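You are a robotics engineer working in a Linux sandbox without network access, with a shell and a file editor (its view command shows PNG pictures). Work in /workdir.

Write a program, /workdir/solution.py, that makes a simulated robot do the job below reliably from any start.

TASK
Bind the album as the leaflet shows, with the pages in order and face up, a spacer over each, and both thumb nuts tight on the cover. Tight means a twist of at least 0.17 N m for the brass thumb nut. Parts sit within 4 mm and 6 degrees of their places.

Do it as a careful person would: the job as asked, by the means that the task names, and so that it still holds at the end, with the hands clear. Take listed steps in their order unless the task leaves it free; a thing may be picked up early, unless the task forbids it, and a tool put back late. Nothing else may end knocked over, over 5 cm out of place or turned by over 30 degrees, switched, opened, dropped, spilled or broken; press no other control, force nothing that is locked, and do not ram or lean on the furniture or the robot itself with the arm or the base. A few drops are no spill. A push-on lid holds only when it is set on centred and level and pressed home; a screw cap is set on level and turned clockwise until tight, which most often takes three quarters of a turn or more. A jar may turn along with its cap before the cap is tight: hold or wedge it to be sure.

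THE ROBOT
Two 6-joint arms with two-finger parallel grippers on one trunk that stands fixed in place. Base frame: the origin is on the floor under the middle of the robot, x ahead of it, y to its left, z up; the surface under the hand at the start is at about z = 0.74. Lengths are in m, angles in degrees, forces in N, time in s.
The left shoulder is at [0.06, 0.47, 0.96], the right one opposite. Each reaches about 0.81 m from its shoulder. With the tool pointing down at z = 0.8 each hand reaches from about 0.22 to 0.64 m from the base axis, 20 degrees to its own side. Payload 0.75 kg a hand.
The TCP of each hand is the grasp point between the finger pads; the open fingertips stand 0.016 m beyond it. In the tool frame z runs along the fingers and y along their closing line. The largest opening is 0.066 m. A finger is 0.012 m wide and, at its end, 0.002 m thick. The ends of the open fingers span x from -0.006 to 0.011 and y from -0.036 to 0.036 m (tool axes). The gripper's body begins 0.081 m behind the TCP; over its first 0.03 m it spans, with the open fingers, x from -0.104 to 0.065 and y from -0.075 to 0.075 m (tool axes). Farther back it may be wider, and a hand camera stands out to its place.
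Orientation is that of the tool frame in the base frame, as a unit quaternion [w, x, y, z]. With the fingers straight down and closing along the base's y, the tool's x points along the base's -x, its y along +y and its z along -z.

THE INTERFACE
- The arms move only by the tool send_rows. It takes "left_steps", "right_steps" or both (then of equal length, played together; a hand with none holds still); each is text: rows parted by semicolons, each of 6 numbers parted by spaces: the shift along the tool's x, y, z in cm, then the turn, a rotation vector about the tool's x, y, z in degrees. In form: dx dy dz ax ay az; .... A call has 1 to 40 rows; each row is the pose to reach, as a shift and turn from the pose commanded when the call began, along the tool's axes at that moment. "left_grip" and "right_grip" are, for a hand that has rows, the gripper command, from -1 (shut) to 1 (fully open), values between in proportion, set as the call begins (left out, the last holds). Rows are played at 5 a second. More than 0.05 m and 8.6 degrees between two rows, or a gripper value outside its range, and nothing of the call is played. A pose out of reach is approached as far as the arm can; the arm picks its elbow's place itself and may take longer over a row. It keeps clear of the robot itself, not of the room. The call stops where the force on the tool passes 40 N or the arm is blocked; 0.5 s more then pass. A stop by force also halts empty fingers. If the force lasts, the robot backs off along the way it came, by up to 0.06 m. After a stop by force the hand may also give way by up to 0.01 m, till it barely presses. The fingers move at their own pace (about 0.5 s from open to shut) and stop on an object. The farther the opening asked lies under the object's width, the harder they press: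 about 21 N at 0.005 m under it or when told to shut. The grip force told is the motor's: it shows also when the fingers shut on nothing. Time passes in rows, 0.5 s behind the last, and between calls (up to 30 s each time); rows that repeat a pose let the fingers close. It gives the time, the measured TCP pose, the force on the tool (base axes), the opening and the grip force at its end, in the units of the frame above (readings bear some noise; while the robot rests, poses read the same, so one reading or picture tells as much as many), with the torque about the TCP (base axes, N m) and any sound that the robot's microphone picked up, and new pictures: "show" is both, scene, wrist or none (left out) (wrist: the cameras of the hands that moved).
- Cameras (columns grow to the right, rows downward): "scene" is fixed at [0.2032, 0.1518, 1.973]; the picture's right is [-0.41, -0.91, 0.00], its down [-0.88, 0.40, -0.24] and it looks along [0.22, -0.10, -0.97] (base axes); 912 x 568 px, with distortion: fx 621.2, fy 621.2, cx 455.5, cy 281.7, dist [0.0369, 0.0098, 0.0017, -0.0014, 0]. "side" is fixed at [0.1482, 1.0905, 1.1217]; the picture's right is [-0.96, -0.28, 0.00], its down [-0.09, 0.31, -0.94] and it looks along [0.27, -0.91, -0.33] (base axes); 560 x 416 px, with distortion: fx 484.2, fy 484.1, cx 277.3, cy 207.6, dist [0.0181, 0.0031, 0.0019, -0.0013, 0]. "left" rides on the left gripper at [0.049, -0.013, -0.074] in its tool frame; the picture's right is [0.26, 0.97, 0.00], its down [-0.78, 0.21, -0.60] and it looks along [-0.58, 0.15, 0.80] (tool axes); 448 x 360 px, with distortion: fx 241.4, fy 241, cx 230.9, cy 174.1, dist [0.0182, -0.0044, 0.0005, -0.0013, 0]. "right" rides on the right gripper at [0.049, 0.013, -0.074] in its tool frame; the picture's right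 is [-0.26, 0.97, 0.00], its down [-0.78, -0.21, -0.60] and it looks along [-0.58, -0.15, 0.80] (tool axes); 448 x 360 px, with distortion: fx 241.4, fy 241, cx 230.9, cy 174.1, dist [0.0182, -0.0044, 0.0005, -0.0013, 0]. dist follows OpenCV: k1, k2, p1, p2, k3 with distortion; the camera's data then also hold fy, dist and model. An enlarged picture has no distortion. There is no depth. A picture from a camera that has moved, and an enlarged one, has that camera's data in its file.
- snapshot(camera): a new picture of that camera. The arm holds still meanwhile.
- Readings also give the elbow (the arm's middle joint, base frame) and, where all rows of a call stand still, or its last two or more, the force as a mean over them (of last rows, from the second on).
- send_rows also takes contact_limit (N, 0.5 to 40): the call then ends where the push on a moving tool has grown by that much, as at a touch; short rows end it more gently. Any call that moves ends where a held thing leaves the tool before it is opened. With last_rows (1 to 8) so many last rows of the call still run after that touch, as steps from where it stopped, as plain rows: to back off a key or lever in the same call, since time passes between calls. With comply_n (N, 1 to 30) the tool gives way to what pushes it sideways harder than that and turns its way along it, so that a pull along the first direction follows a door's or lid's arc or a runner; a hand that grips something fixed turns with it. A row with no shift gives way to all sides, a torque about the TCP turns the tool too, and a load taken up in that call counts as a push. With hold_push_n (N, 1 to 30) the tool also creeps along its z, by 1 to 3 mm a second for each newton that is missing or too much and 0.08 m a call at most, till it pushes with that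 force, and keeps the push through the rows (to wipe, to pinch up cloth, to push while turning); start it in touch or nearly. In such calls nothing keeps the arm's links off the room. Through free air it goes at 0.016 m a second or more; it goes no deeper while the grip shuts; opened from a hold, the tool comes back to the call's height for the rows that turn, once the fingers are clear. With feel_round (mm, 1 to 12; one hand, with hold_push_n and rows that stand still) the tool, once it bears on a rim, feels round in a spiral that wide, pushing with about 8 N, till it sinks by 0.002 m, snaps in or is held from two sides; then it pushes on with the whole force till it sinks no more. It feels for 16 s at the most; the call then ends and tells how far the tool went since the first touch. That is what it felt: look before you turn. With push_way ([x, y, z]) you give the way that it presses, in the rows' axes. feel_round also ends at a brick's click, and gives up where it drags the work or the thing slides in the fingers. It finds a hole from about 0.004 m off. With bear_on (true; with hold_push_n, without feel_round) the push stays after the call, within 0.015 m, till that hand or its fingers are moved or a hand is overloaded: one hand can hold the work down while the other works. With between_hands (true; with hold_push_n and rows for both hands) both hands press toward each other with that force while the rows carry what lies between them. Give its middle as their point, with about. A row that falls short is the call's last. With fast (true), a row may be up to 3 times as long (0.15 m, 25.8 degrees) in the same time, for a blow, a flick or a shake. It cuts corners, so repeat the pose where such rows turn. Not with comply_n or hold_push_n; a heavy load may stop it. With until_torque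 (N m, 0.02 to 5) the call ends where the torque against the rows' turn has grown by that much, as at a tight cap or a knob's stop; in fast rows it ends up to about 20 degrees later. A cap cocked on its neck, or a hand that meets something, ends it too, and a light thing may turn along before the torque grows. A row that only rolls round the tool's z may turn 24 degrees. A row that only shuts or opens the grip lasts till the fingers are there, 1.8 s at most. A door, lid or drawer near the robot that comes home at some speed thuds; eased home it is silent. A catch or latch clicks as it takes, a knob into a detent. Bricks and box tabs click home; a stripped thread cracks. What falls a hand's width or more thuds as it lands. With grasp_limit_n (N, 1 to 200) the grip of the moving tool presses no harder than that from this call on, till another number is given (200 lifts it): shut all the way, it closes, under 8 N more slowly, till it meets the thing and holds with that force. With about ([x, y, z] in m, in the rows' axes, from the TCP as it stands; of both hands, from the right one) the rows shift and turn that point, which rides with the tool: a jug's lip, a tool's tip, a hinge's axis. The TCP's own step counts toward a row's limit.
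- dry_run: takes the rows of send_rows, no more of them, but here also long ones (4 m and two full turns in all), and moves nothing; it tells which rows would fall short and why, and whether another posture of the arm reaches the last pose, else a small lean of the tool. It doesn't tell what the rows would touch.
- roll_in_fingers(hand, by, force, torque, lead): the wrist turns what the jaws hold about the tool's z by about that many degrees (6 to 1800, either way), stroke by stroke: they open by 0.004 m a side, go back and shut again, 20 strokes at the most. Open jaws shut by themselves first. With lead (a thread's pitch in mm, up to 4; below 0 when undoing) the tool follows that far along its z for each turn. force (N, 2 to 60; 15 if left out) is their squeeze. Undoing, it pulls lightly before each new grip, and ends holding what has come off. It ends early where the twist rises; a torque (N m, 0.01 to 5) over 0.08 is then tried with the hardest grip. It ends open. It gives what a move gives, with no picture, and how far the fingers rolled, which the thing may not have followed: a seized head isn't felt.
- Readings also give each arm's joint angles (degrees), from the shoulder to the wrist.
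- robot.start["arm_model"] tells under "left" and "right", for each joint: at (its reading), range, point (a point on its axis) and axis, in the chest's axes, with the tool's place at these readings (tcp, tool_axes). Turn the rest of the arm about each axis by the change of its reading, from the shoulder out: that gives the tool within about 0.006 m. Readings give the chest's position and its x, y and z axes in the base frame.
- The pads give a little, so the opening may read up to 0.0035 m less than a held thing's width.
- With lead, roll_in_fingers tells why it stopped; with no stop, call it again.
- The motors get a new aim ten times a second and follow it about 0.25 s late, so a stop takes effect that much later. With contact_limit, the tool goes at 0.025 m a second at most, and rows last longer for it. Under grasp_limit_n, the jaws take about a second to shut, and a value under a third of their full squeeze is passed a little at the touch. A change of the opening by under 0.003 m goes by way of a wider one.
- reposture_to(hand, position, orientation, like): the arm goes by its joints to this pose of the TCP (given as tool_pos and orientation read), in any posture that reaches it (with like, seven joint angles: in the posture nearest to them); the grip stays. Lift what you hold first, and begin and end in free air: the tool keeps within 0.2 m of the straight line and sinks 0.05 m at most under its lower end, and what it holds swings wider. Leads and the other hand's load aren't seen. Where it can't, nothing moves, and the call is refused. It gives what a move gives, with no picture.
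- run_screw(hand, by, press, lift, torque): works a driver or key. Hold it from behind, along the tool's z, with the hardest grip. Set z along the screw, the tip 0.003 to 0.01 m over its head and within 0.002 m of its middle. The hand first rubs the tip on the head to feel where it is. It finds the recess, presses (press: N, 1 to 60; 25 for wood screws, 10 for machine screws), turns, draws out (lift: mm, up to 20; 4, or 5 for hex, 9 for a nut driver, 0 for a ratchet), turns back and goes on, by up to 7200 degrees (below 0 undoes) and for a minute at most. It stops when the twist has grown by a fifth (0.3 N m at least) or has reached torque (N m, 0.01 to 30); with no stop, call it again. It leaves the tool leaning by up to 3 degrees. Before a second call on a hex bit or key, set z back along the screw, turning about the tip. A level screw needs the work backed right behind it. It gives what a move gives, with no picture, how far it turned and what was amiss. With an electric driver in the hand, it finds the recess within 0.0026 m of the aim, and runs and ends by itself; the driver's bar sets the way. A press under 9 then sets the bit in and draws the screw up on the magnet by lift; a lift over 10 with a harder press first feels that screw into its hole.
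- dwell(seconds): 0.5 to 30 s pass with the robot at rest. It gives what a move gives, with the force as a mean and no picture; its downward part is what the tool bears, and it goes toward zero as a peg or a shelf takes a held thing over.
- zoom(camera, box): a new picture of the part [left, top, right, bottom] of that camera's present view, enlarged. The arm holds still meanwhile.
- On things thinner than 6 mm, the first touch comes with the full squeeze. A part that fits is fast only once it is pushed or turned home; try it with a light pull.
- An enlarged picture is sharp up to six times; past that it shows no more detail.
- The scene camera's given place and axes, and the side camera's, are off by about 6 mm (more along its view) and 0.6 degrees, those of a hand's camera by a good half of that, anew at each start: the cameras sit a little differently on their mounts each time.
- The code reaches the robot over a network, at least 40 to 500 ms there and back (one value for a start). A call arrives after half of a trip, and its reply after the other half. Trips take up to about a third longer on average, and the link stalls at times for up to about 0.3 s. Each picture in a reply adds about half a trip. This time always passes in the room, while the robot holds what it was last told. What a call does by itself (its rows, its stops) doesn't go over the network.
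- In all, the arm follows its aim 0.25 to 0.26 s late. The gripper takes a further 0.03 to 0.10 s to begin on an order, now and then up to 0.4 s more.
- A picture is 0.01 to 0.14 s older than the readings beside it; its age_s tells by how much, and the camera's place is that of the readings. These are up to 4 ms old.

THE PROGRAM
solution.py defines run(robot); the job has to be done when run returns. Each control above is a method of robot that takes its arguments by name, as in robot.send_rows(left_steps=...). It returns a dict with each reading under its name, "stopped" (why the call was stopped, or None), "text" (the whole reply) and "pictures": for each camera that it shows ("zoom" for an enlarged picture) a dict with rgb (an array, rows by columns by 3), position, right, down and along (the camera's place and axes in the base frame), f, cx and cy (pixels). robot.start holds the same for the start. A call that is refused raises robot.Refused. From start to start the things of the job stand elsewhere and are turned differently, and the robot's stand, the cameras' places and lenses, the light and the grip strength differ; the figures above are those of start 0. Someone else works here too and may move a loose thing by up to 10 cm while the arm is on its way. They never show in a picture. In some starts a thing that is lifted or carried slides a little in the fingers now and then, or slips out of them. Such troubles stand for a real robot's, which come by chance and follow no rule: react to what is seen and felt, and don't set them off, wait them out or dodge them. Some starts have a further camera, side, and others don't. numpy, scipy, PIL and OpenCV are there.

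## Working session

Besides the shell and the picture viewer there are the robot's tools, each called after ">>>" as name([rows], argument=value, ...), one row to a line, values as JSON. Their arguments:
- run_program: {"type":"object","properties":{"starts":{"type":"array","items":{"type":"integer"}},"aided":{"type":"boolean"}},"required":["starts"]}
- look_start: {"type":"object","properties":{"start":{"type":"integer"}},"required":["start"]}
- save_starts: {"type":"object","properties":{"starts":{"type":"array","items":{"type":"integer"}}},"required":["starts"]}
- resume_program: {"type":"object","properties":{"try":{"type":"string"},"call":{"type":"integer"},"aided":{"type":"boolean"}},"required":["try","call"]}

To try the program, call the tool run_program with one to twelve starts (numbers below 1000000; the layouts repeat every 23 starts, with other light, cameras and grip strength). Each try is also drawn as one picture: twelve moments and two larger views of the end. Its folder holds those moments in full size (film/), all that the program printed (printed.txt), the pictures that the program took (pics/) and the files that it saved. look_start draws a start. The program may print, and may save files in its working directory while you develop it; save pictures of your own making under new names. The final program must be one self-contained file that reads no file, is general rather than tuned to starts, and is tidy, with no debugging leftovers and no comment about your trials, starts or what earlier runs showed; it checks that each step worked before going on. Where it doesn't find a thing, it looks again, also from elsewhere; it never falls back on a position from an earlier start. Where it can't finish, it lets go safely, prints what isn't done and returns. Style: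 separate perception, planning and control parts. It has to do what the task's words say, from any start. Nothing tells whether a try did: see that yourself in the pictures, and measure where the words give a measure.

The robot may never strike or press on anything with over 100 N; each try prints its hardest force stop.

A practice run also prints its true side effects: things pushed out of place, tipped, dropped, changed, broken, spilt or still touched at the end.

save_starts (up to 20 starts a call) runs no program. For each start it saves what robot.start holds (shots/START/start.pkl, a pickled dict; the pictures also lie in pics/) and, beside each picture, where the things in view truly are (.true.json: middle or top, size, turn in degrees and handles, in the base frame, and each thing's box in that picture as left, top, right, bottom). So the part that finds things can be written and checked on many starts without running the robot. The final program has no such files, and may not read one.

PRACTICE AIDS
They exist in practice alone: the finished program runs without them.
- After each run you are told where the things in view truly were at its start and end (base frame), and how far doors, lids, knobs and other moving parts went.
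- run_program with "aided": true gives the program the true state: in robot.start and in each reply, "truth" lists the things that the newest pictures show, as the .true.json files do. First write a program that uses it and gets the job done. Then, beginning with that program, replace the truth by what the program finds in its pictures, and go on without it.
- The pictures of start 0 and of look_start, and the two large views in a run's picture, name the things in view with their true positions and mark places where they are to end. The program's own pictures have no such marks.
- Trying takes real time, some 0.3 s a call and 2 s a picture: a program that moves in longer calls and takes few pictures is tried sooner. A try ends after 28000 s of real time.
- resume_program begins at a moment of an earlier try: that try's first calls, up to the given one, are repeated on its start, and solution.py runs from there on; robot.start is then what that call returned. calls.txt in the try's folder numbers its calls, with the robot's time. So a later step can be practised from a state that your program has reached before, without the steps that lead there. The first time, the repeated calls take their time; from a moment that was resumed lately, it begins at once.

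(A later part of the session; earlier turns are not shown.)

>>> run_program(starts=[301,302,303,304,305,306,307,308,309,310,311,312], aided=false)

```text
start 301: the program ran to its end; ended at 1520 s after 613 calls; force stops 0; side effects: none; picture: runs/059_start301/film.png
truly, at the start (base frame, m): album back middle [0.384, 0.013, 0.777], turned -101.0 degrees; orange album page middle [0.286, 0.199, 0.745], turned -89.0 degrees; album spacer middle [0.525, -0.14, 0.744], turned 94.0 degrees; green album page middle [0.318, -0.204, 0.745], turned -76.0 degrees; album spacer middle [0.495, -0.203, 0.744], turned -97.0 degrees; purple album page middle [0.57, 0.49, 0.745], turned 119.0 degrees; album spacer middle [0.485, -0.266, 0.744], turned -80.0 degrees; yellow album page middle [0.316, 0.431, 0.745], turned -91.0 degrees; album spacer middle [0.551, -0.077, 0.744], turned -107.0 degrees; pink album page middle [0.487, 0.223, 0.745], turned -73.0 degrees; album spacer middle [0.48, -0.394, 0.744], turned -163.0 degrees; album cover middle [0.326, -0.425, 0.747], turned 58.0 degrees; brass thumb nut middle [0.509, 0.096, 0.746], turned -37.0 degrees; brass thumb nut middle [0.281, 0.043, 0.746], turned 38.0 degrees
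truly, at the end (base frame, m): album back middle [0.332, -0.216, 0.777], turned -84.0 degrees; orange album page middle [0.334, -0.222, 0.75], turned -83.0 degrees; album spacer middle [0.325, -0.154, 0.784], turned -84.0 degrees; green album page middle [0.333, -0.223, 0.761], turned -84.0 degrees; album spacer middle [0.325, -0.154, 0.773], turned 96.0 degrees; purple album page middle [0.332, -0.222, 0.772], turned -84.0 degrees; album spacer middle [0.326, -0.154, 0.762], turned 96.0 degrees; yellow album page middle [0.333, -0.223, 0.783], turned -84.0 degrees; album spacer middle [0.326, -0.154, 0.795], turned 96.0 degrees; pink album page middle [0.333, -0.222, 0.794], turned -84.0 degrees; album spacer middle [0.326, -0.154, 0.751], turned 97.0 degrees; album cover middle [0.332, -0.215, 0.807], turned -84.0 degrees; brass thumb nut middle [0.357, -0.15, 0.811], turned -106.0 degrees; brass thumb nut middle [0.294, -0.157, 0.811], turned -18.0 degrees
The album is bound.

start 302: the program ran to its end; ended at 1567 s after 611 calls; force stops 0; side effects: none; picture: runs/059_start302/film.png
truly, at the start (base frame, m): album back middle [0.543, 0.022, 0.777], turned 162.0 degrees; orange album page middle [0.314, 0.224, 0.745], turned -72.0 degrees; album spacer middle [0.538, -0.128, 0.744], turned -87.0 degrees; green album page middle [0.318, -0.197, 0.745], turned -86.0 degrees; album spacer middle [0.522, -0.187, 0.744], turned -82.0 degrees; purple album page middle [0.615, 0.448, 0.745], turned -45.0 degrees; album spacer middle [0.289, 0.006, 0.744], turned 92.0 degrees; yellow album page middle [0.339, 0.435, 0.745], turned -4.0 degrees; album spacer middle [0.532, -0.34, 0.744], turned -84.0 degrees; pink album page middle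 [0.525, 0.208, 0.745], turned -157.0 degrees; album spacer middle [0.477, -0.421, 0.744], turned -140.0 degrees; album cover middle [0.33, -0.463, 0.747], turned 92.0 degrees; brass thumb nut middle [0.234, 0.057, 0.746], turned -7.0 degrees; brass thumb nut middle [0.353, 0.058, 0.746], turned 71.0 degrees; album leaflet middle [0.765, 0.033, 0.873], turned -90.0 degrees
truly, at the end (base frame, m): album back middle [0.36, -0.258, 0.777], turned -91.0 degrees; orange album page middle [0.36, -0.264, 0.75], turned -91.0 degrees; album spacer middle [0.361, -0.196, 0.795], turned 89.0 degrees; green album page middle [0.36, -0.264, 0.761], turned -91.0 degrees; album spacer middle [0.36, -0.196, 0.784], turned 89.0 degrees; purple album page middle [0.359, -0.264, 0.772], turned -91.0 degrees; album spacer middle [0.362, -0.196, 0.773], turned -91.0 degrees; yellow album page middle [0.36, -0.265, 0.783], turned -91.0 degrees; album spacer middle [0.362, -0.196, 0.751], turned 89.0 degrees; pink album page middle [0.36, -0.264, 0.794], turned -91.0 degrees; album spacer middle [0.36, -0.196, 0.762], turned 89.0 degrees; album cover middle [0.359, -0.258, 0.807], turned -91.0 degrees; brass thumb nut middle [0.329, -0.196, 0.811], turned -119.0 degrees; brass thumb nut middle [0.393, -0.197, 0.811], turned -80.0 degrees
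While fastening nut 2: the right arm was stopped in row 8 (right hand): the held thing left the tool; the commanded pose is now the measured one
The album is bound.

start 303: the program ran to its end; ended at 1669 s after 676 calls; force stops 0; side effects: none; picture: runs/059_start303/film.png
truly, at the start (base frame, m): album back middle [0.376, 0.08, 0.777], turned -94.0 degrees; orange album page middle [0.36, 0.295, 0.745], turned 62.0 degrees; album spacer middle [0.509, 0.084, 0.744], turned -142.0 degrees; green album page middle [0.376, -0.13, 0.745], turned -82.0 degrees; album spacer middle [0.579, -0.101, 0.744], turned -75.0 degrees; purple album page middle [0.594, 0.459, 0.745], turned -180.0 degrees; album spacer middle [0.555, -0.175, 0.744], turned -77.0 degrees; yellow album page middle [0.368, 0.52, 0.745], turned 76.0 degrees; album spacer middle [0.642, -0.237, 0.744], turned -97.0 degrees; pink album page middle [0.569, 0.266, 0.745], turned -79.0 degrees; album spacer middle [0.539, -0.367, 0.744], turned 150.0 degrees; album cover middle [0.382, -0.34, 0.747], turned -167.0 degrees; brass thumb nut middle [0.591, 0.132, 0.746], turned 163.0 degrees; brass thumb nut middle [0.482, -0.011, 0.746], turned -103.0 degrees
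truly, at the end (base frame, m): album back middle [0.417, -0.306, 0.777], turned -80.0 degrees; orange album page middle [0.42, -0.313, 0.75], turned -79.0 degrees; album spacer middle [0.406, -0.245, 0.795], turned 100.0 degrees; green album page middle [0.418, -0.313, 0.761], turned -80.0 degrees; album spacer middle [0.406, -0.245, 0.784], turned 100.0 degrees; purple album page middle [0.419, -0.312, 0.772], turned -80.0 degrees; album spacer middle [0.406, -0.245, 0.762], turned 100.0 degrees; yellow album page middle [0.417, -0.313, 0.783], turned -81.0 degrees; album spacer middle [0.407, -0.245, 0.773], turned 100.0 degrees; pink album page middle [0.418, -0.313, 0.794], turned -80.0 degrees; album spacer middle [0.406, -0.246, 0.751], turned -80.0 degrees; album cover middle [0.416, -0.306, 0.807], turned -81.0 degrees; brass thumb nut middle [0.438, -0.24, 0.811], turned 108.0 degrees; brass thumb nut middle [0.375, -0.251, 0.811], turned -172.0 degrees
The album is bound.

start 304: the program ran to its end; ended at 1406 s after 617 calls; force stops 0; side effects: none; picture: runs/059_start304/film.png
truly, at the start (base frame, m): album back middle [0.509, 0.0, 0.777], turned 5.0 degrees; orange album page middle [0.406, 0.173, 0.745], turned -84.0 degrees; album spacer middle [0.607, -0.131, 0.744], turned 27.0 degrees; green album page middle [0.396, -0.242, 0.745], turned -89.0 degrees; album spacer middle [0.502, -0.105, 0.744], turned 87.0 degrees; purple album page middle [0.622, 0.405, 0.745], turned 88.0 degrees; album spacer middle [0.569, -0.323, 0.744], turned -121.0 degrees; yellow album page middle [0.434, 0.399, 0.745], turned -103.0 degrees; album spacer middle [0.709, -0.219, 0.744], turned -19.0 degrees; pink album page middle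 [0.6, 0.162, 0.745], turned 13.0 degrees; album spacer middle [0.734, -0.398, 0.744], turned 87.0 degrees; album cover middle [0.432, -0.434, 0.747], turned -95.0 degrees; brass thumb nut middle [0.35, -0.016, 0.746], turned 1.0 degrees; brass thumb nut middle [0.369, -0.079, 0.746], turned -23.0 degrees
truly, at the end (base frame, m): album back middle [0.396, -0.242, 0.777], turned -91.0 degrees; orange album page middle [0.396, -0.248, 0.75], turned -91.0 degrees; album spacer middle [0.397, -0.179, 0.773], turned -92.0 degrees; green album page middle [0.396, -0.248, 0.761], turned -91.0 degrees; album spacer middle [0.397, -0.179, 0.762], turned -91.0 degrees; purple album page middle [0.396, -0.248, 0.772], turned -91.0 degrees; album spacer middle [0.397, -0.18, 0.751], turned 89.0 degrees; yellow album page middle [0.395, -0.248, 0.783], turned -91.0 degrees; album spacer middle [0.397, -0.179, 0.795], turned 89.0 degrees; pink album page middle [0.395, -0.248, 0.794], turned -92.0 degrees; album spacer middle [0.397, -0.179, 0.784], turned -92.0 degrees; album cover middle [0.396, -0.241, 0.807], turned -91.0 degrees; brass thumb nut middle [0.429, -0.18, 0.811], turned -124.0 degrees; brass thumb nut middle [0.365, -0.179, 0.811], turned -37.0 degrees
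The album is bound.

start 305: the program ran to its end; ended at 1637 s after 672 calls; force stops 0; side effects: none; picture: runs/059_start305/film.png
truly, at the start (base frame, m): album back middle [0.43, 0.147, 0.777], turned -90.0 degrees; orange album page middle [0.278, 0.227, 0.745], turned -105.0 degrees; album spacer middle [0.501, -0.011, 0.744], turned -20.0 degrees; green album page middle [0.264, -0.042, 0.745], turned 3.0 degrees; album spacer middle [0.406, -0.137, 0.744], turned -90.0 degrees; purple album page middle [0.5, 0.58, 0.745], turned 101.0 degrees; album spacer middle [0.553, -0.194, 0.744], turned -149.0 degrees; yellow album page middle [0.24, 0.553, 0.745], turned 84.0 degrees; album spacer middle [0.425, -0.183, 0.744], turned -91.0 degrees; pink album page middle [0.5, 0.346, 0.745], turned 97.0 degrees; album spacer middle [0.438, -0.362, 0.744], turned 51.0 degrees; album cover middle [0.262, -0.227, 0.747], turned -103.0 degrees; brass thumb nut middle [0.53, 0.119, 0.746], turned -76.0 degrees; brass thumb nut middle [0.263, 0.078, 0.746], turned 33.0 degrees; album leaflet middle [0.718, 0.115, 0.873], turned -81.0 degrees
truly, at the end (base frame, m): album back middle [0.41, -0.315, 0.777], turned -95.0 degrees; orange album page middle [0.41, -0.321, 0.75], turned -95.0 degrees; album spacer middle [0.416, -0.253, 0.784], turned 84.0 degrees; green album page middle [0.408, -0.321, 0.761], turned -96.0 degrees; album spacer middle [0.415, -0.253, 0.762], turned 85.0 degrees; purple album page middle [0.409, -0.322, 0.772], turned -96.0 degrees; album spacer middle [0.416, -0.253, 0.795], turned 84.0 degrees; yellow album page middle [0.409, -0.321, 0.783], turned -96.0 degrees; album spacer middle [0.416, -0.253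, 0.773], turned 85.0 degrees; pink album page middle [0.409, -0.322, 0.794], turned -95.0 degrees; album spacer middle [0.416, -0.253, 0.751], turned 85.0 degrees; album cover middle [0.409, -0.315, 0.807], turned -96.0 degrees; brass thumb nut middle [0.448, -0.256, 0.811], turned -178.0 degrees; brass thumb nut middle [0.384, -0.25, 0.811], turned -53.0 degrees
The album is bound.

start 306: the program ran to its end; ended at 1350 s after 619 calls; force stops 0; side effects: none; picture: runs/059_start306/film.png
truly, at the start (base frame, m): album back middle [0.455, 0.028, 0.777], turned -8.0 degrees; orange album page middle [0.319, 0.225, 0.745], turned -79.0 degrees; album spacer middle [0.473, -0.184, 0.744], turned -94.0 degrees; green album page middle [0.328, -0.226, 0.745], turned -103.0 degrees; album spacer middle [0.482, -0.091, 0.744], turned -118.0 degrees; purple album page middle [0.522, 0.453, 0.745], turned -172.0 degrees; album spacer middle [0.591, -0.254, 0.744], turned -67.0 degrees; yellow album page middle [0.31, 0.434, 0.745], turned -108.0 degrees; album spacer middle [0.522, -0.341, 0.744], turned -97.0 degrees; pink album page middle [0.532, 0.196, 0.745], turned -170.0 degrees; album spacer middle [0.499, -0.447, 0.744], turned 156.0 degrees; album cover middle [0.316, -0.415, 0.747], turned -168.0 degrees; brass thumb nut middle [0.318, -0.039, 0.746], turned -70.0 degrees; brass thumb nut middle [0.28, 0.016, 0.746], turned -35.0 degrees; album leaflet middle [0.775, -0.044, 0.873], turned -94.0 degrees
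truly, at the end (base frame, m): album back middle [0.323, -0.236, 0.777], turned -86.0 degrees; orange album page middle [0.324, -0.242, 0.75], turned -86.0 degrees; album spacer middle [0.319, -0.174, 0.773], turned 94.0 degrees; green album page middle [0.323, -0.242, 0.761], turned -86.0 degrees; album spacer middle [0.319, -0.174, 0.784], turned 94.0 degrees; purple album page middle [0.324, -0.242, 0.772], turned -86.0 degrees; album spacer middle [0.319, -0.174, 0.795], turned 94.0 degrees; yellow album page middle [0.323, -0.242, 0.783], turned -86.0 degrees; album spacer middle [0.319, -0.174, 0.751], turned 94.0 degrees; pink album page middle [0.323, -0.242, 0.794], turned -86.0 degrees; album spacer middle [0.318, -0.174, 0.762], turned -86.0 degrees; album cover middle [0.323, -0.236, 0.807], turned -86.0 degrees; brass thumb nut middle [0.287, -0.177, 0.811], turned -142.0 degrees; brass thumb nut middle [0.351, -0.172, 0.811], turned -83.0 degrees
While threading the orange page: the left arm was stopped in row 8 (left hand): the held thing left the tool; the commanded pose is now the measured one
The album is bound.

start 307: the program ran to its end; ended at 1968 s after 740 calls; force stops 0; side effects: none; picture: runs/059_start307/film.png
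truly, at the start (base frame, m): album back middle [0.421, 0.175, 0.777], turned -97.0 degrees; orange album page middle [0.309, 0.381, 0.745], turned -86.0 degrees; album spacer middle [0.559, 0.174, 0.744], turned -19.0 degrees; green album page middle [0.309, -0.047, 0.745], turned -105.0 degrees; album spacer middle [0.505, -0.326, 0.744], turned -90.0 degrees; purple album page middle [0.613, 0.621, 0.745], turned 8.0 degrees; album spacer middle [0.477, -0.04, 0.744], turned -73.0 degrees; yellow album page middle [0.286, 0.586, 0.745], turned -90.0 degrees; album spacer middle [0.483, -0.135, 0.744], turned 65.0 degrees; pink album page middle [0.514, 0.42, 0.745], turned -173.0 degrees; album spacer middle [0.542, -0.225, 0.744], turned -123.0 degrees; album cover middle [0.309, -0.251, 0.747], turned -79.0 degrees; brass thumb nut middle [0.245, 0.124, 0.746], turned 166.0 degrees; brass thumb nut middle [0.422, 0.044, 0.746], turned -15.0 degrees; album leaflet middle [0.74, 0.1, 0.873], turned -83.0 degrees
truly, at the end (base frame, m): album back middle [0.337, -0.259, 0.777], turned -84.0 degrees; orange album page middle [0.338, -0.265, 0.75], turned -84.0 degrees; album spacer middle [0.332, -0.198, 0.795], turned 95.0 degrees; green album page middle [0.338, -0.266, 0.761], turned -85.0 degrees; album spacer middle [0.332, -0.197, 0.751], turned 96.0 degrees; purple album page middle [0.337, -0.266, 0.772], turned -85.0 degrees; album spacer middle [0.332, -0.197, 0.784], turned 96.0 degrees; yellow album page middle [0.337, -0.266, 0.783], turned -85.0 degrees; album spacer middle [0.332, -0.198, 0.762], turned -84.0 degrees; pink album page middle [0.338, -0.266, 0.794], turned -84.0 degrees; album spacer middle [0.332, -0.197, 0.773], turned 95.0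 degrees; album cover middle [0.337, -0.259, 0.807], turned -85.0 degrees; brass thumb nut middle [0.299, -0.2, 0.811], turned 78.0 degrees; brass thumb nut middle [0.363, -0.194, 0.811], turned -133.0 degrees
While fastening nut 2: the right arm was stopped in row 4 (right hand): the held thing left the tool; the commanded pose is now the measured one
While fastening nut 2: the right arm was stopped in row 7 (right hand): the held thing left the tool; the commanded pose is now the measured one
The album is bound.

start 308: the program ran to its end; ended at 1742 s after 678 calls; force stops 0; side effects: none; picture: runs/059_start308/film.png
truly, at the start (base frame, m): album back middle [0.535, 0.029, 0.777], turned 7.0 degrees; orange album page middle [0.399, 0.228, 0.745], turned -89.0 degrees; album spacer middle [0.683, -0.123, 0.744], turned 139.0 degrees; green album page middle [0.406, -0.178, 0.745], turned -179.0 degrees; album spacer middle [0.631, -0.476, 0.744], turned 133.0 degrees; purple album page middle [0.602, 0.459, 0.745], turned -134.0 degrees; album spacer middle [0.685, -0.205, 0.744], turned -92.0 degrees; yellow album page middle [0.417, 0.422, 0.745], turned -102.0 degrees; album spacer middle [0.604, -0.273, 0.744], turned -111.0 degrees; pink album page middle [0.609, 0.244, 0.745], turned -115.0 degrees; album spacer middle [0.743, -0.384, 0.744], turned -110.0 degrees; album cover middle [0.403, -0.358, 0.747], turned -91.0 degrees; brass thumb nut middle [0.359, -0.049, 0.746], turned 4.0 degrees; brass thumb nut middle [0.38, 0.018, 0.746], turned 130.0 degrees
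truly, at the end (base frame, m): album back middle [0.418, -0.26, 0.777], turned -91.0 degrees; orange album page middle [0.418, -0.266, 0.75], turned -91.0 degrees; album spacer middle [0.419, -0.197, 0.795], turned -91.0 degrees; green album page middle [0.417, -0.267, 0.761], turned -91.0 degrees; album spacer middle [0.419, -0.198, 0.751], turned 89.0 degrees; purple album page middle [0.417, -0.266, 0.772], turned -91.0 degrees; album spacer middle [0.419, -0.197, 0.773], turned 89.0 degrees; yellow album page middle [0.417, -0.266, 0.783], turned -91.0 degrees; album spacer middle [0.419, -0.198, 0.762], turned 89.0 degrees; pink album page middle [0.417, -0.266, 0.794], turned -91.0 degrees; album spacer middle [0.419, -0.198, 0.784], turned 89.0 degrees; album cover middle [0.417, -0.26, 0.807], turned -91.0 degrees; brass thumb nut middle [0.387, -0.197, 0.811], turned -78.0 degrees; brass thumb nut middle [0.451, -0.199, 0.811], turned -16.0 degrees
The album is bound.

start 309: the program ran to its end; ended at 1799 s after 765 calls; force stops 0; side effects: none; picture: runs/059_start309/film.png
truly, at the start (base frame, m): album back middle [0.566, 0.02, 0.777], turned 3.0 degrees; orange album page middle [0.384, 0.192, 0.745], turned -80.0 degrees; album spacer middle [0.632, -0.159, 0.744], turned 178.0 degrees; green album page middle [0.346, -0.172, 0.745], turned -97.0 degrees; album spacer middle [0.536, -0.32, 0.744], turned -92.0 degrees; purple album page middle [0.582, 0.502, 0.745], turned -48.0 degrees; album spacer middle [0.405, 0.033, 0.744], turned 146.0 degrees; yellow album page middle [0.363, 0.453, 0.745], turned -77.0 degrees; album spacer middle [0.559, -0.441, 0.744], turned -92.0 degrees; pink album page middle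 [0.567, 0.201, 0.745], turned 15.0 degrees; album spacer middle [0.565, -0.136, 0.744], turned 165.0 degrees; album cover middle [0.341, -0.374, 0.747], turned -92.0 degrees; brass thumb nut middle [0.499, -0.121, 0.746], turned -175.0 degrees; brass thumb nut middle [0.336, -0.056, 0.746], turned -177.0 degrees
truly, at the end (base frame, m): album back middle [0.488, -0.318, 0.777], turned -65.0 degrees; orange album page middle [0.491, -0.324, 0.75], turned -66.0 degrees; album spacer middle [0.462, -0.261, 0.795], turned 114.0 degrees; green album page middle [0.491, -0.324, 0.761], turned -65.0 degrees; album spacer middle [0.462, -0.262, 0.762], turned 114.0 degrees; purple album page middle [0.49, -0.323, 0.772], turned -66.0 degrees; album spacer middle [0.462, -0.261, 0.751], turned -66.0 degrees; yellow album page middle [0.49, -0.323, 0.783], turned -66.0 degrees; album spacer middle [0.462, -0.261, 0.773], turned 114.0 degrees; pink album page middle [0.49, -0.323, 0.794], turned -66.0 degrees; album spacer middle [0.462, -0.261, 0.784], turned -66.0 degrees; album cover middle [0.488, -0.317, 0.807], turned -66.0 degrees; brass thumb nut middle [0.492, -0.248, 0.811], turned 167.0 degrees; brass thumb nut middle [0.433, -0.275, 0.811], turned 172.0 degrees
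While threading the yellow page: the right arm was stopped in row 4 (right hand): the held thing left the tool; the commanded pose is now the measured one
The album is bound.

start 310: the program ran to its end; ended at 1765 s after 707 calls; force stops 0; side effects: none; picture: runs/059_start310/film.png
truly, at the start (base frame, m): album back middle [0.526, 0.157, 0.777], turned 140.0 degrees; orange album page middle [0.369, 0.358, 0.745], turned -83.0 degrees; album spacer middle [0.492, -0.011, 0.744], turned -12.0 degrees; green album page middle [0.344, -0.07, 0.745], turned -87.0 degrees; album spacer middle [0.626, -0.28, 0.744], turned 91.0 degrees; purple album page middle [0.561, 0.593, 0.745], turned 133.0 degrees; album spacer middle [0.555, -0.1, 0.744], turned 94.0 degrees; yellow album page middle [0.347, 0.62, 0.745], turned 77.0 degrees; album spacer middle [0.59, -0.167, 0.744], turned -74.0 degrees; pink album page middle [0.588, 0.368, 0.745], turned 143.0 degrees; album spacer middle [0.499, -0.254, 0.744], turned -99.0 degrees; album cover middle [0.365, -0.297, 0.747], turned 96.0 degrees; brass thumb nut middle [0.304, 0.231, 0.746], turned 35.0 degrees; brass thumb nut middle [0.39, 0.112, 0.746], turned 104.0 degrees
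truly, at the end (base frame, m): album back middle [0.337, -0.249, 0.777], turned -88.0 degrees; orange album page middle [0.337, -0.254, 0.75], turned -88.0 degrees; album spacer middle [0.335, -0.186, 0.773], turned 91.0 degrees; green album page middle [0.336, -0.255, 0.761], turned -89.0 degrees; album spacer middle [0.335, -0.186, 0.762], turned -88.0 degrees; purple album page middle [0.336, -0.255, 0.772], turned -89.0 degrees; album spacer middle [0.335, -0.186, 0.795], turned -89.0 degrees; yellow album page middle [0.336, -0.255, 0.783], turned -89.0 degrees; album spacer middle [0.335, -0.186, 0.784], turned 91.0 degrees; pink album page middle [0.336, -0.255, 0.794], turned -89.0 degrees; album spacer middle [0.335, -0.186, 0.751], turned 92.0 degrees; album cover middle [0.336, -0.248, 0.807], turned -89.0 degrees; brass thumb nut middle [0.367, -0.186, 0.811], turned -60.0 degrees; brass thumb nut middle [0.303, -0.187, 0.811], turned -30.0 degrees
While fastening nut 1: the album is not where it was
The album is bound.

start 311: the program ran to its end; ended at 1331 s after 601 calls; force stops 0; side effects: none; picture: runs/059_start311/film.png
truly, at the start (base frame, m): album back middle [0.492, -0.018, 0.777], turned -91.0 degrees; orange album page middle [0.36, 0.201, 0.745], turned -2.0 degrees; album spacer middle [0.349, 0.041, 0.744], turned -97.0 degrees; green album page middle [0.369, -0.262, 0.745], turned -105.0 degrees; album spacer middle [0.612, -0.262, 0.744], turned -108.0 degrees; purple album page middle [0.613, 0.383, 0.745], turned -133.0 degrees; album spacer middle [0.618, -0.407, 0.744], turned -118.0 degrees; yellow album page middle [0.375, 0.384, 0.745], turned -90.0 degrees; album spacer middle [0.519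, -0.19, 0.744], turned 93.0 degrees; pink album page middle [0.535, 0.173, 0.745], turned -96.0 degrees; album spacer middle [0.513, -0.544, 0.744], turned 174.0 degrees; album cover middle [0.37, -0.541, 0.747], turned -107.0 degrees; brass thumb nut middle [0.39, -0.045, 0.746], turned -147.0 degrees; brass thumb nut middle [0.311, 0.096, 0.746], turned -170.0 degrees
truly, at the end (base frame, m): album back middle [0.38, -0.246, 0.777], turned -78.0 degrees; orange album page middle [0.381, -0.252, 0.75], turned -78.0 degrees; album spacer middle [0.367, -0.185, 0.762], turned -78.0 degrees; green album page middle [0.381, -0.252, 0.761], turned -78.0 degrees; album spacer middle [0.366, -0.185, 0.795], turned 102.0 degrees; purple album page middle [0.381, -0.252, 0.772], turned -78.0 degrees; album spacer middle [0.366, -0.185, 0.784], turned 102.0 degrees; yellow album page middle [0.38, -0.252, 0.783], turned -78.0 degrees; album spacer middle [0.366, -0.185, 0.773], turned -78.0 degrees; pink album page middle [0.381, -0.252, 0.794], turned -78.0 degrees; album spacer middle [0.367, -0.185, 0.751], turned -78.0 degrees; album cover middle [0.38, -0.245, 0.807], turned -78.0 degrees; brass thumb nut middle [0.335, -0.192, 0.811], turned -154.0 degrees; brass thumb nut middle [0.398, -0.179, 0.811], turned 115.0 degrees
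The album is bound.

start 312: the program ran to its end; ended at 2060 s after 784 calls; force stops 0; side effects: none; picture: runs/059_start312/film.png
truly, at the start (base frame, m): album back middle [0.425, 0.175, 0.777], turned -78.0 degrees; orange album page middle [0.299, 0.373, 0.745], turned -83.0 degrees; album spacer middle [0.58, -0.107, 0.744], turned -105.0 degrees; green album page middle [0.321, -0.017, 0.745], turned -89.0 degrees; album spacer middle [0.546, -0.046, 0.744], turned -93.0 degrees; purple album page middle [0.48, 0.599, 0.745], turned 90.0 degrees; album spacer middle [0.231, 0.012, 0.744], turned 178.0 degrees; yellow album page middle [0.297, 0.59, 0.745], turned -92.0 degrees; album spacer middle [0.586, 0.094, 0.744], turned -93.0 degrees; pink album page middle [0.475, 0.379, 0.745], turned 20.0 degrees; album spacer middle [0.462, -0.249, 0.744], turned 10.0 degrees; album cover middle [0.3, -0.341, 0.747], turned -79.0 degrees; brass thumb nut middle [0.578, 0.208, 0.746], turned -54.0 degrees; brass thumb nut middle [0.262, 0.135, 0.746], turned 60.0 degrees
truly, at the end (base frame, m): album back middle [0.425, -0.263, 0.777], turned -78.0 degrees; orange album page middle [0.426, -0.268, 0.75], turned -78.0 degrees; album spacer middle [0.412, -0.201, 0.773], turned 102.0 degrees; green album page middle [0.426, -0.269, 0.761], turned -78.0 degrees; album spacer middle [0.412, -0.202, 0.784], turned -78.0 degrees; purple album page middle [0.427, -0.268, 0.772], turned -77.0 degrees; album spacer middle [0.412, -0.202, 0.762], turned 103.0 degrees; yellow album page middle [0.426, -0.268, 0.783], turned -78.0 degrees; album spacer middle [0.411, -0.201, 0.795], turned 102.0 degrees; pink album page middle [0.426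, -0.268, 0.794], turned -78.0 degrees; album spacer middle [0.412, -0.201, 0.751], turned -78.0 degrees; album cover middle [0.425, -0.262, 0.807], turned -78.0 degrees; brass thumb nut middle [0.443, -0.195, 0.811], turned -108.0 degrees; brass thumb nut middle [0.38, -0.209, 0.811], turned 20.0 degrees
While threading the spacer: the spacer is not where it was
While fastening nut 1: the nut is not in the hand as it should be
The album is bound.
```

```bash
cd /workdir; ls runs/059_start307/film | head -20; python - <<'E'
import cv2,numpy as np,glob
out=[]
for s in range(301,313):
    im=cv2.imread(f'runs/059_start{s}/film.png');c=im[600:1000,0:640].copy()
    c=cv2.resize(c,(512,320),interpolation=cv2.INTER_AREA);cv2.putText(c,str(s),(5,25),0,.8,(0,255,255),2);out.append(c)
cv2.imwrite('/tmp/a.png',np.vstack([np.hstack(out[i:i+3]) for i in range(0,12,3)]))
E
for s in 302 307 310 312; do echo == $s; grep -n -i -E "left the tool|thud|crack" runs/059_start$s/calls.txt | cut -c1-220 | head; done; head -5 runs/059_start307/calls.txt | cut -c1-250
```

```text
00_0s.png
01_51s.png
02_155s.png
03_227s.png
04_362s.png
05_542s.png
06_784s.png
07_938s.png
08_1111s.png
09_1361s.png
10_1783s.png
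11_1968s.png
== 302
== 307
== 310
== 312
1 2.7 s reposture_to
2 3.0 s zoom
3 6.0 s reposture_to
4 8.6 s reposture_to
5 9.0 s zoom
```

View /tmp/a.png

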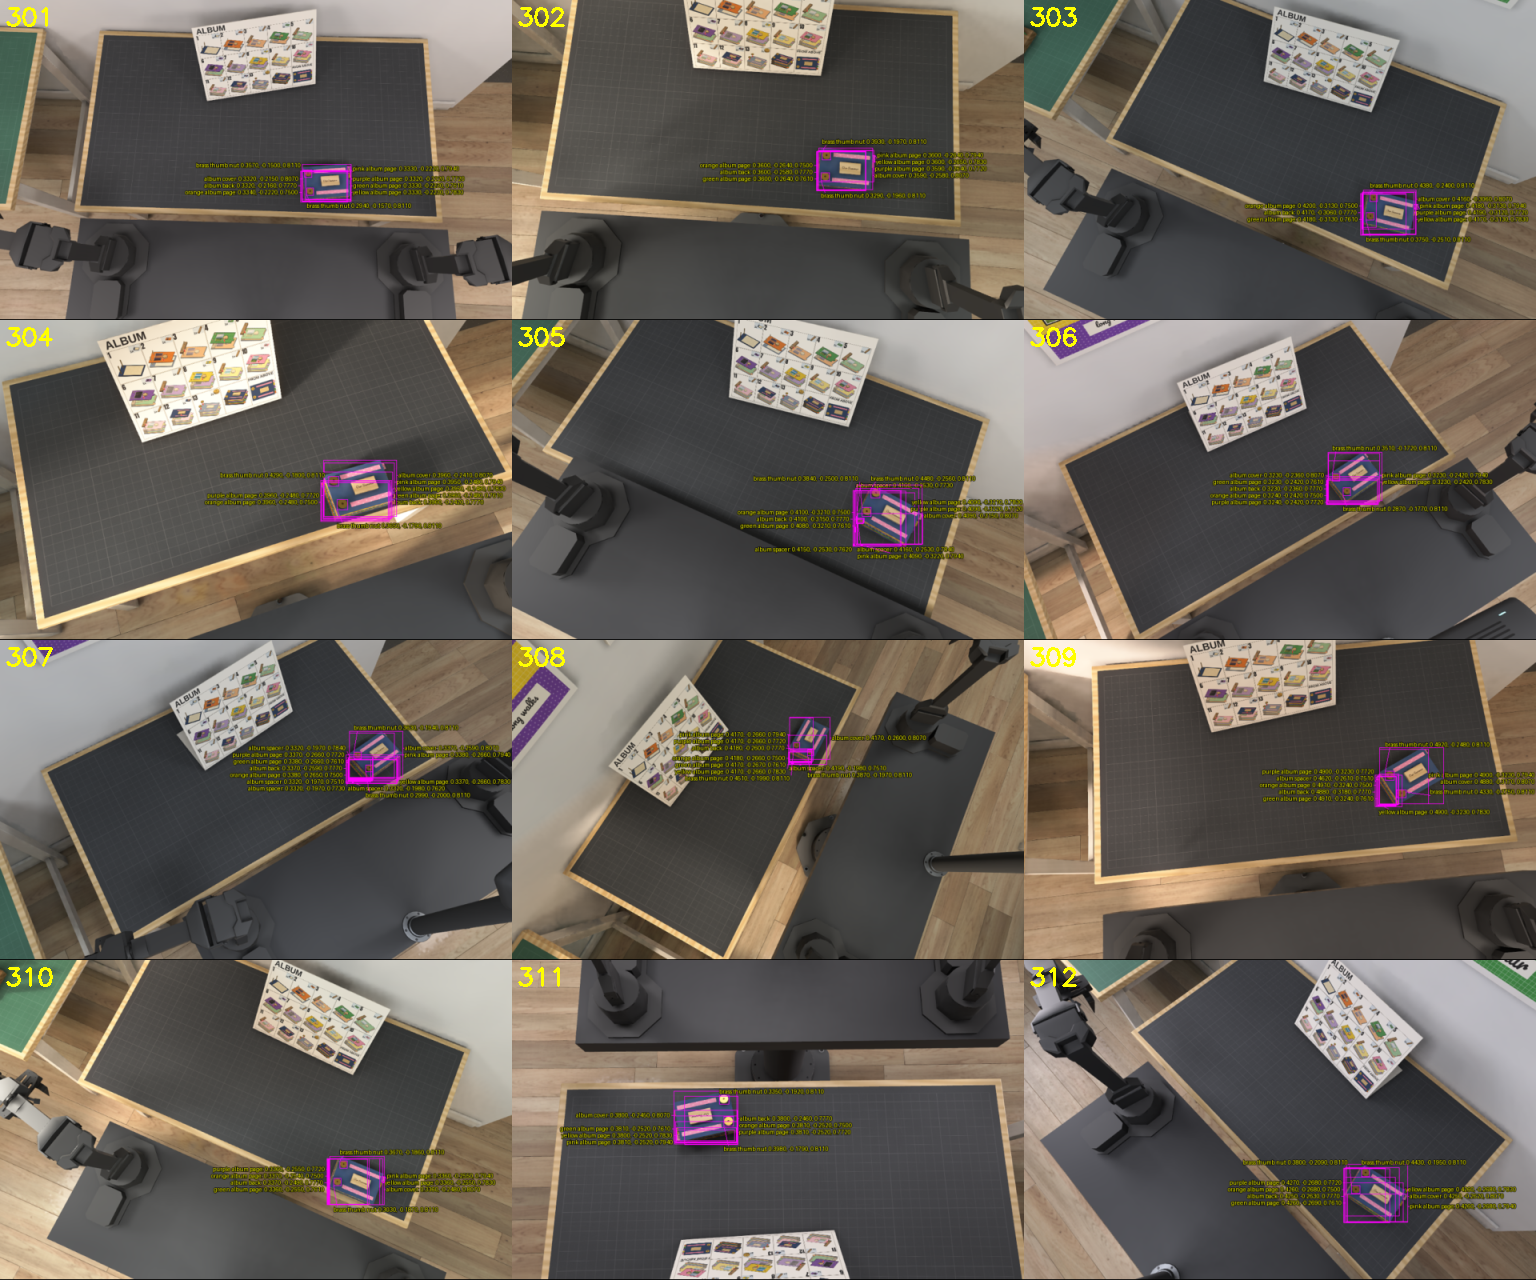

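```bash
cd /workdir; for s in 310 312 307; do echo == $s; grep -n reposture runs/059_start$s/calls.txt | tr '\n' ';' | cut -c1-900; echo; ls runs/059_start$s/pics/*.png | wc -l; done; ls runs/059_start310/pics | tail -5; cat runs/059_start310/pics/$(ls runs/059_start310/pics | grep json | tail -1)
```

```text
== 310
1:1 2.5 s reposture_to;3:3 5.4 s reposture_to;4:4 7.8 s reposture_to;6:6 10.7 s reposture_to;476:476 1244.4 s reposture_to;483:483 1262.7 s reposture_to;704:704 1754.6 s reposture_to;707:707 1765.1 s reposture_to;

243
== 312
1:1 2.7 s reposture_to;3:3 5.8 s reposture_to;4:4 8.5 s reposture_to;6:6 11.7 s reposture_to;154:154 435.8 s reposture_to;155:155 436.8 s reposture_to;549:549 1483.0 s reposture_to;556:556 1503.4 s reposture_to;781:781 2048.9 s reposture_to;784:784 2059.8 s reposture_to;

261
== 307
1:1 2.7 s reposture_to;3:3 6.0 s reposture_to;4:4 8.6 s reposture_to;6:6 11.9 s reposture_to;656:656 1770.4 s reposture_to;660:660 1783.1 s reposture_to;672:672 1811.2 s reposture_to;675:675 1820.8 s reposture_to;738:738 1958.3 s reposture_to;740:740 1967.6 s reposture_to;

254
750_right.png
751_right.json
751_right.png
752_right.json
752_right.png
{"position": [0.4175, -0.1861, 0.8985], "right": [0.0036, -0.9996, 0.0252], "down": [-0.8039, 0.0122, 0.5947], "along": [-0.5948, -0.0225, -0.8036], "f": 241.4, "cx": 230.9, "cy": 174.1, "fy": 241.0, "dist": [0.0182, -0.0044, 0.0005, -0.0013, 0], "model": "radial", "age_s": 0.028}
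```

```bash
cd /workdir; sed -n 466,486p runs/059_start310/calls.txt | tr '\n' ';'; echo; sed -n 538,558p runs/059_start312/calls.txt | tr '\n' ';'; echo; ls runs/059_start310/pics/*scene*.png | xargs -n1 basename | tr '\n' ' '; echo;  ls runs/059_start312/pics/*scene*.png | xargs -n1 basename | tr '\n' ' '; echo; ls runs/059_start310/pics/*.png | xargs -n1 basename | tr '\n' ' ' | cut -c1800-2900;echo; ls runs/059_start312/pics/*.png | xargs -n1 basename | tr '\n' ' ' | cut -c2100-3100
```

```text
466 1228.2 s send_rows;467 1229.7 s send_rows;468 1231.4 s send_rows;469 1232.7 s send_rows;470 1234.4 s send_rows;471 1237.7 s send_rows;472 1240.2 s send_rows;473 1240.4 s zoom;474 1243.2 s send_rows;475 1243.4 s zoom;476 1244.4 s reposture_to;477 1247.3 s send_rows;478 1248.8 s send_rows;479 1250.3 s send_rows;480 1251.4 s send_rows;481 1260.1 s send_rows;482 1261.8 s send_rows;483 1262.7 s reposture_to;484 1262.8 s snapshot;485 1271.9 s send_rows;486 1273.9 s send_rows;
538 1463.2 s send_rows;539 1466.0 s send_rows;540 1468.8 s send_rows;541 1470.5 s send_rows;542 1470.8 s zoom;543 1473.8 s send_rows;544 1474.0 s zoom;545 1477.0 s send_rows;546 1479.8 s send_rows;547 1481.6 s send_rows;548 1481.9 s zoom;549 1483.0 s reposture_to;550 1486.4 s send_rows;551 1488.0 s send_rows;552 1490.5 s send_rows;553 1491.7 s send_rows;554 1500.6 s send_rows;555 1502.4 s send_rows;556 1503.4 s reposture_to;557 1503.8 s snapshot;558 1513.0 s send_rows;
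000_scene.png 009_scene.png 024_scene.png 041_scene.png 058_scene.png 075_scene.png 089_scene.png 103_scene.png 219_scene.png 265_scene.png 310_scene.png 350_scene.png 398_scene.png 438_scene.png 501_scene.png 533_scene.png 621_scene.png 
000_scene.png 009_scene.png 025_scene.png 041_scene.png 056_scene.png 071_scene.png 176_scene.png 190_scene.png 240_scene.png 286_scene.png 326_scene.png 370_scene.png 383_scene.png 417_scene.png 457_scene.png 521_scene.png 608_scene.png 693_scene.png 
19_left.png 420_zoom.png 422_zoom.png 427_zoom.png 429_zoom.png 433_zoom.png 438_scene.png 439_left.png 440_left.png 441_left.png 451_right.png 452_right.png 453_right.png 458_right.png 459_left.png 460_left.png 461_zoom.png 463_zoom.png 466_zoom.png 468_zoom.png 472_zoom.png 475_right.png 476_right.png 481_left.png 483_left.png 484_zoom.png 486_zoom.png 491_zoom.png 493_zoom.png 497_zoom.png 501_scene.png 502_left.png 503_left.png 513_right.png 514_right.png 515_right.png 519_right.png 521_zoom.png 523_zoom.png 533_scene.png 534_right.png 535_right.png 536_right.png 540_right.png 542_zoom.png 544_zoom.png 548_zoom.png 553_right.png 554_right.png 561_right.png 562_right.png 563_right.png 571_right.png 572_right.png 573_right.png 580_right.png 581_right.png 588_right.png 589_right.png 596_right.png 598_right.png 605_right.png 606_right.png 612_right.png 613_right.png 614_right.png 621_scene.png 622_left.png 623_left.png 633_right.png 634_right.png 635_right.png 639_right.png 641_zoom.png 643_zoom.png 647_zoom.png 652_right.png 653_right.png 661_right.png 662_right.png 669_right.png 676

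ft.png 480_zoom.png 482_zoom.png 488_zoom.png 490_zoom.png 492_zoom.png 496_zoom.png 497_right.png 498_right.png 503_zoom.png 505_zoom.png 511_zoom.png 513_zoom.png 517_zoom.png 521_scene.png 522_left.png 523_left.png 533_right.png 534_right.png 535_right.png 539_right.png 541_zoom.png 543_zoom.png 548_zoom.png 550_zoom.png 553_zoom.png 555_zoom.png 564_zoom.png 566_zoom.png 581_zoom.png 583_zoom.png 593_zoom.png 595_zoom.png 599_zoom.png 608_scene.png 609_right.png 610_right.png 611_right.png 615_right.png 617_zoom.png 619_zoom.png 625_zoom.png 630_right.png 631_right.png 638_right.png 639_right.png 647_right.png 648_right.png 655_right.png 656_right.png 663_right.png 664_right.png 671_right.png 679_right.png 680_right.png 686_right.png 693_scene.png 694_left.png 695_left.png 705_right.png 706_right.png 707_right.png 711_right.png 713_zoom.png 715_zoom.png 720_zoom.png 725_right.png 726_right.png 734_right.png 735_right.png 742_right.png 743_right.png 744_right.png 751_right.png 758_ri
```

```bash
cd /workdir; python - <<'E'
import cv2,numpy as np,glob
out=[]
for s,names in ((310,['519_right','521_zoom','523_zoom','540_right']),(312,['541_zoom','543_zoom','548_zoom','555_zoom','566_zoom','583_zoom','595_zoom','599_zoom'])):
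    for n in names:
        c=cv2.resize(cv2.imread(f'runs/059_start{s}/pics/{n}.png'),(400,322),interpolation=cv2.INTER_AREA);cv2.putText(c,f'{s} {n}',(5,25),0,.7,(0,255,255),2);out.append(c)
cv2.imwrite('/tmp/a.png',np.vstack([np.hstack(out[i:i+4]) for i in range(0,12,4)]))
E
```

```text
(no output)
```

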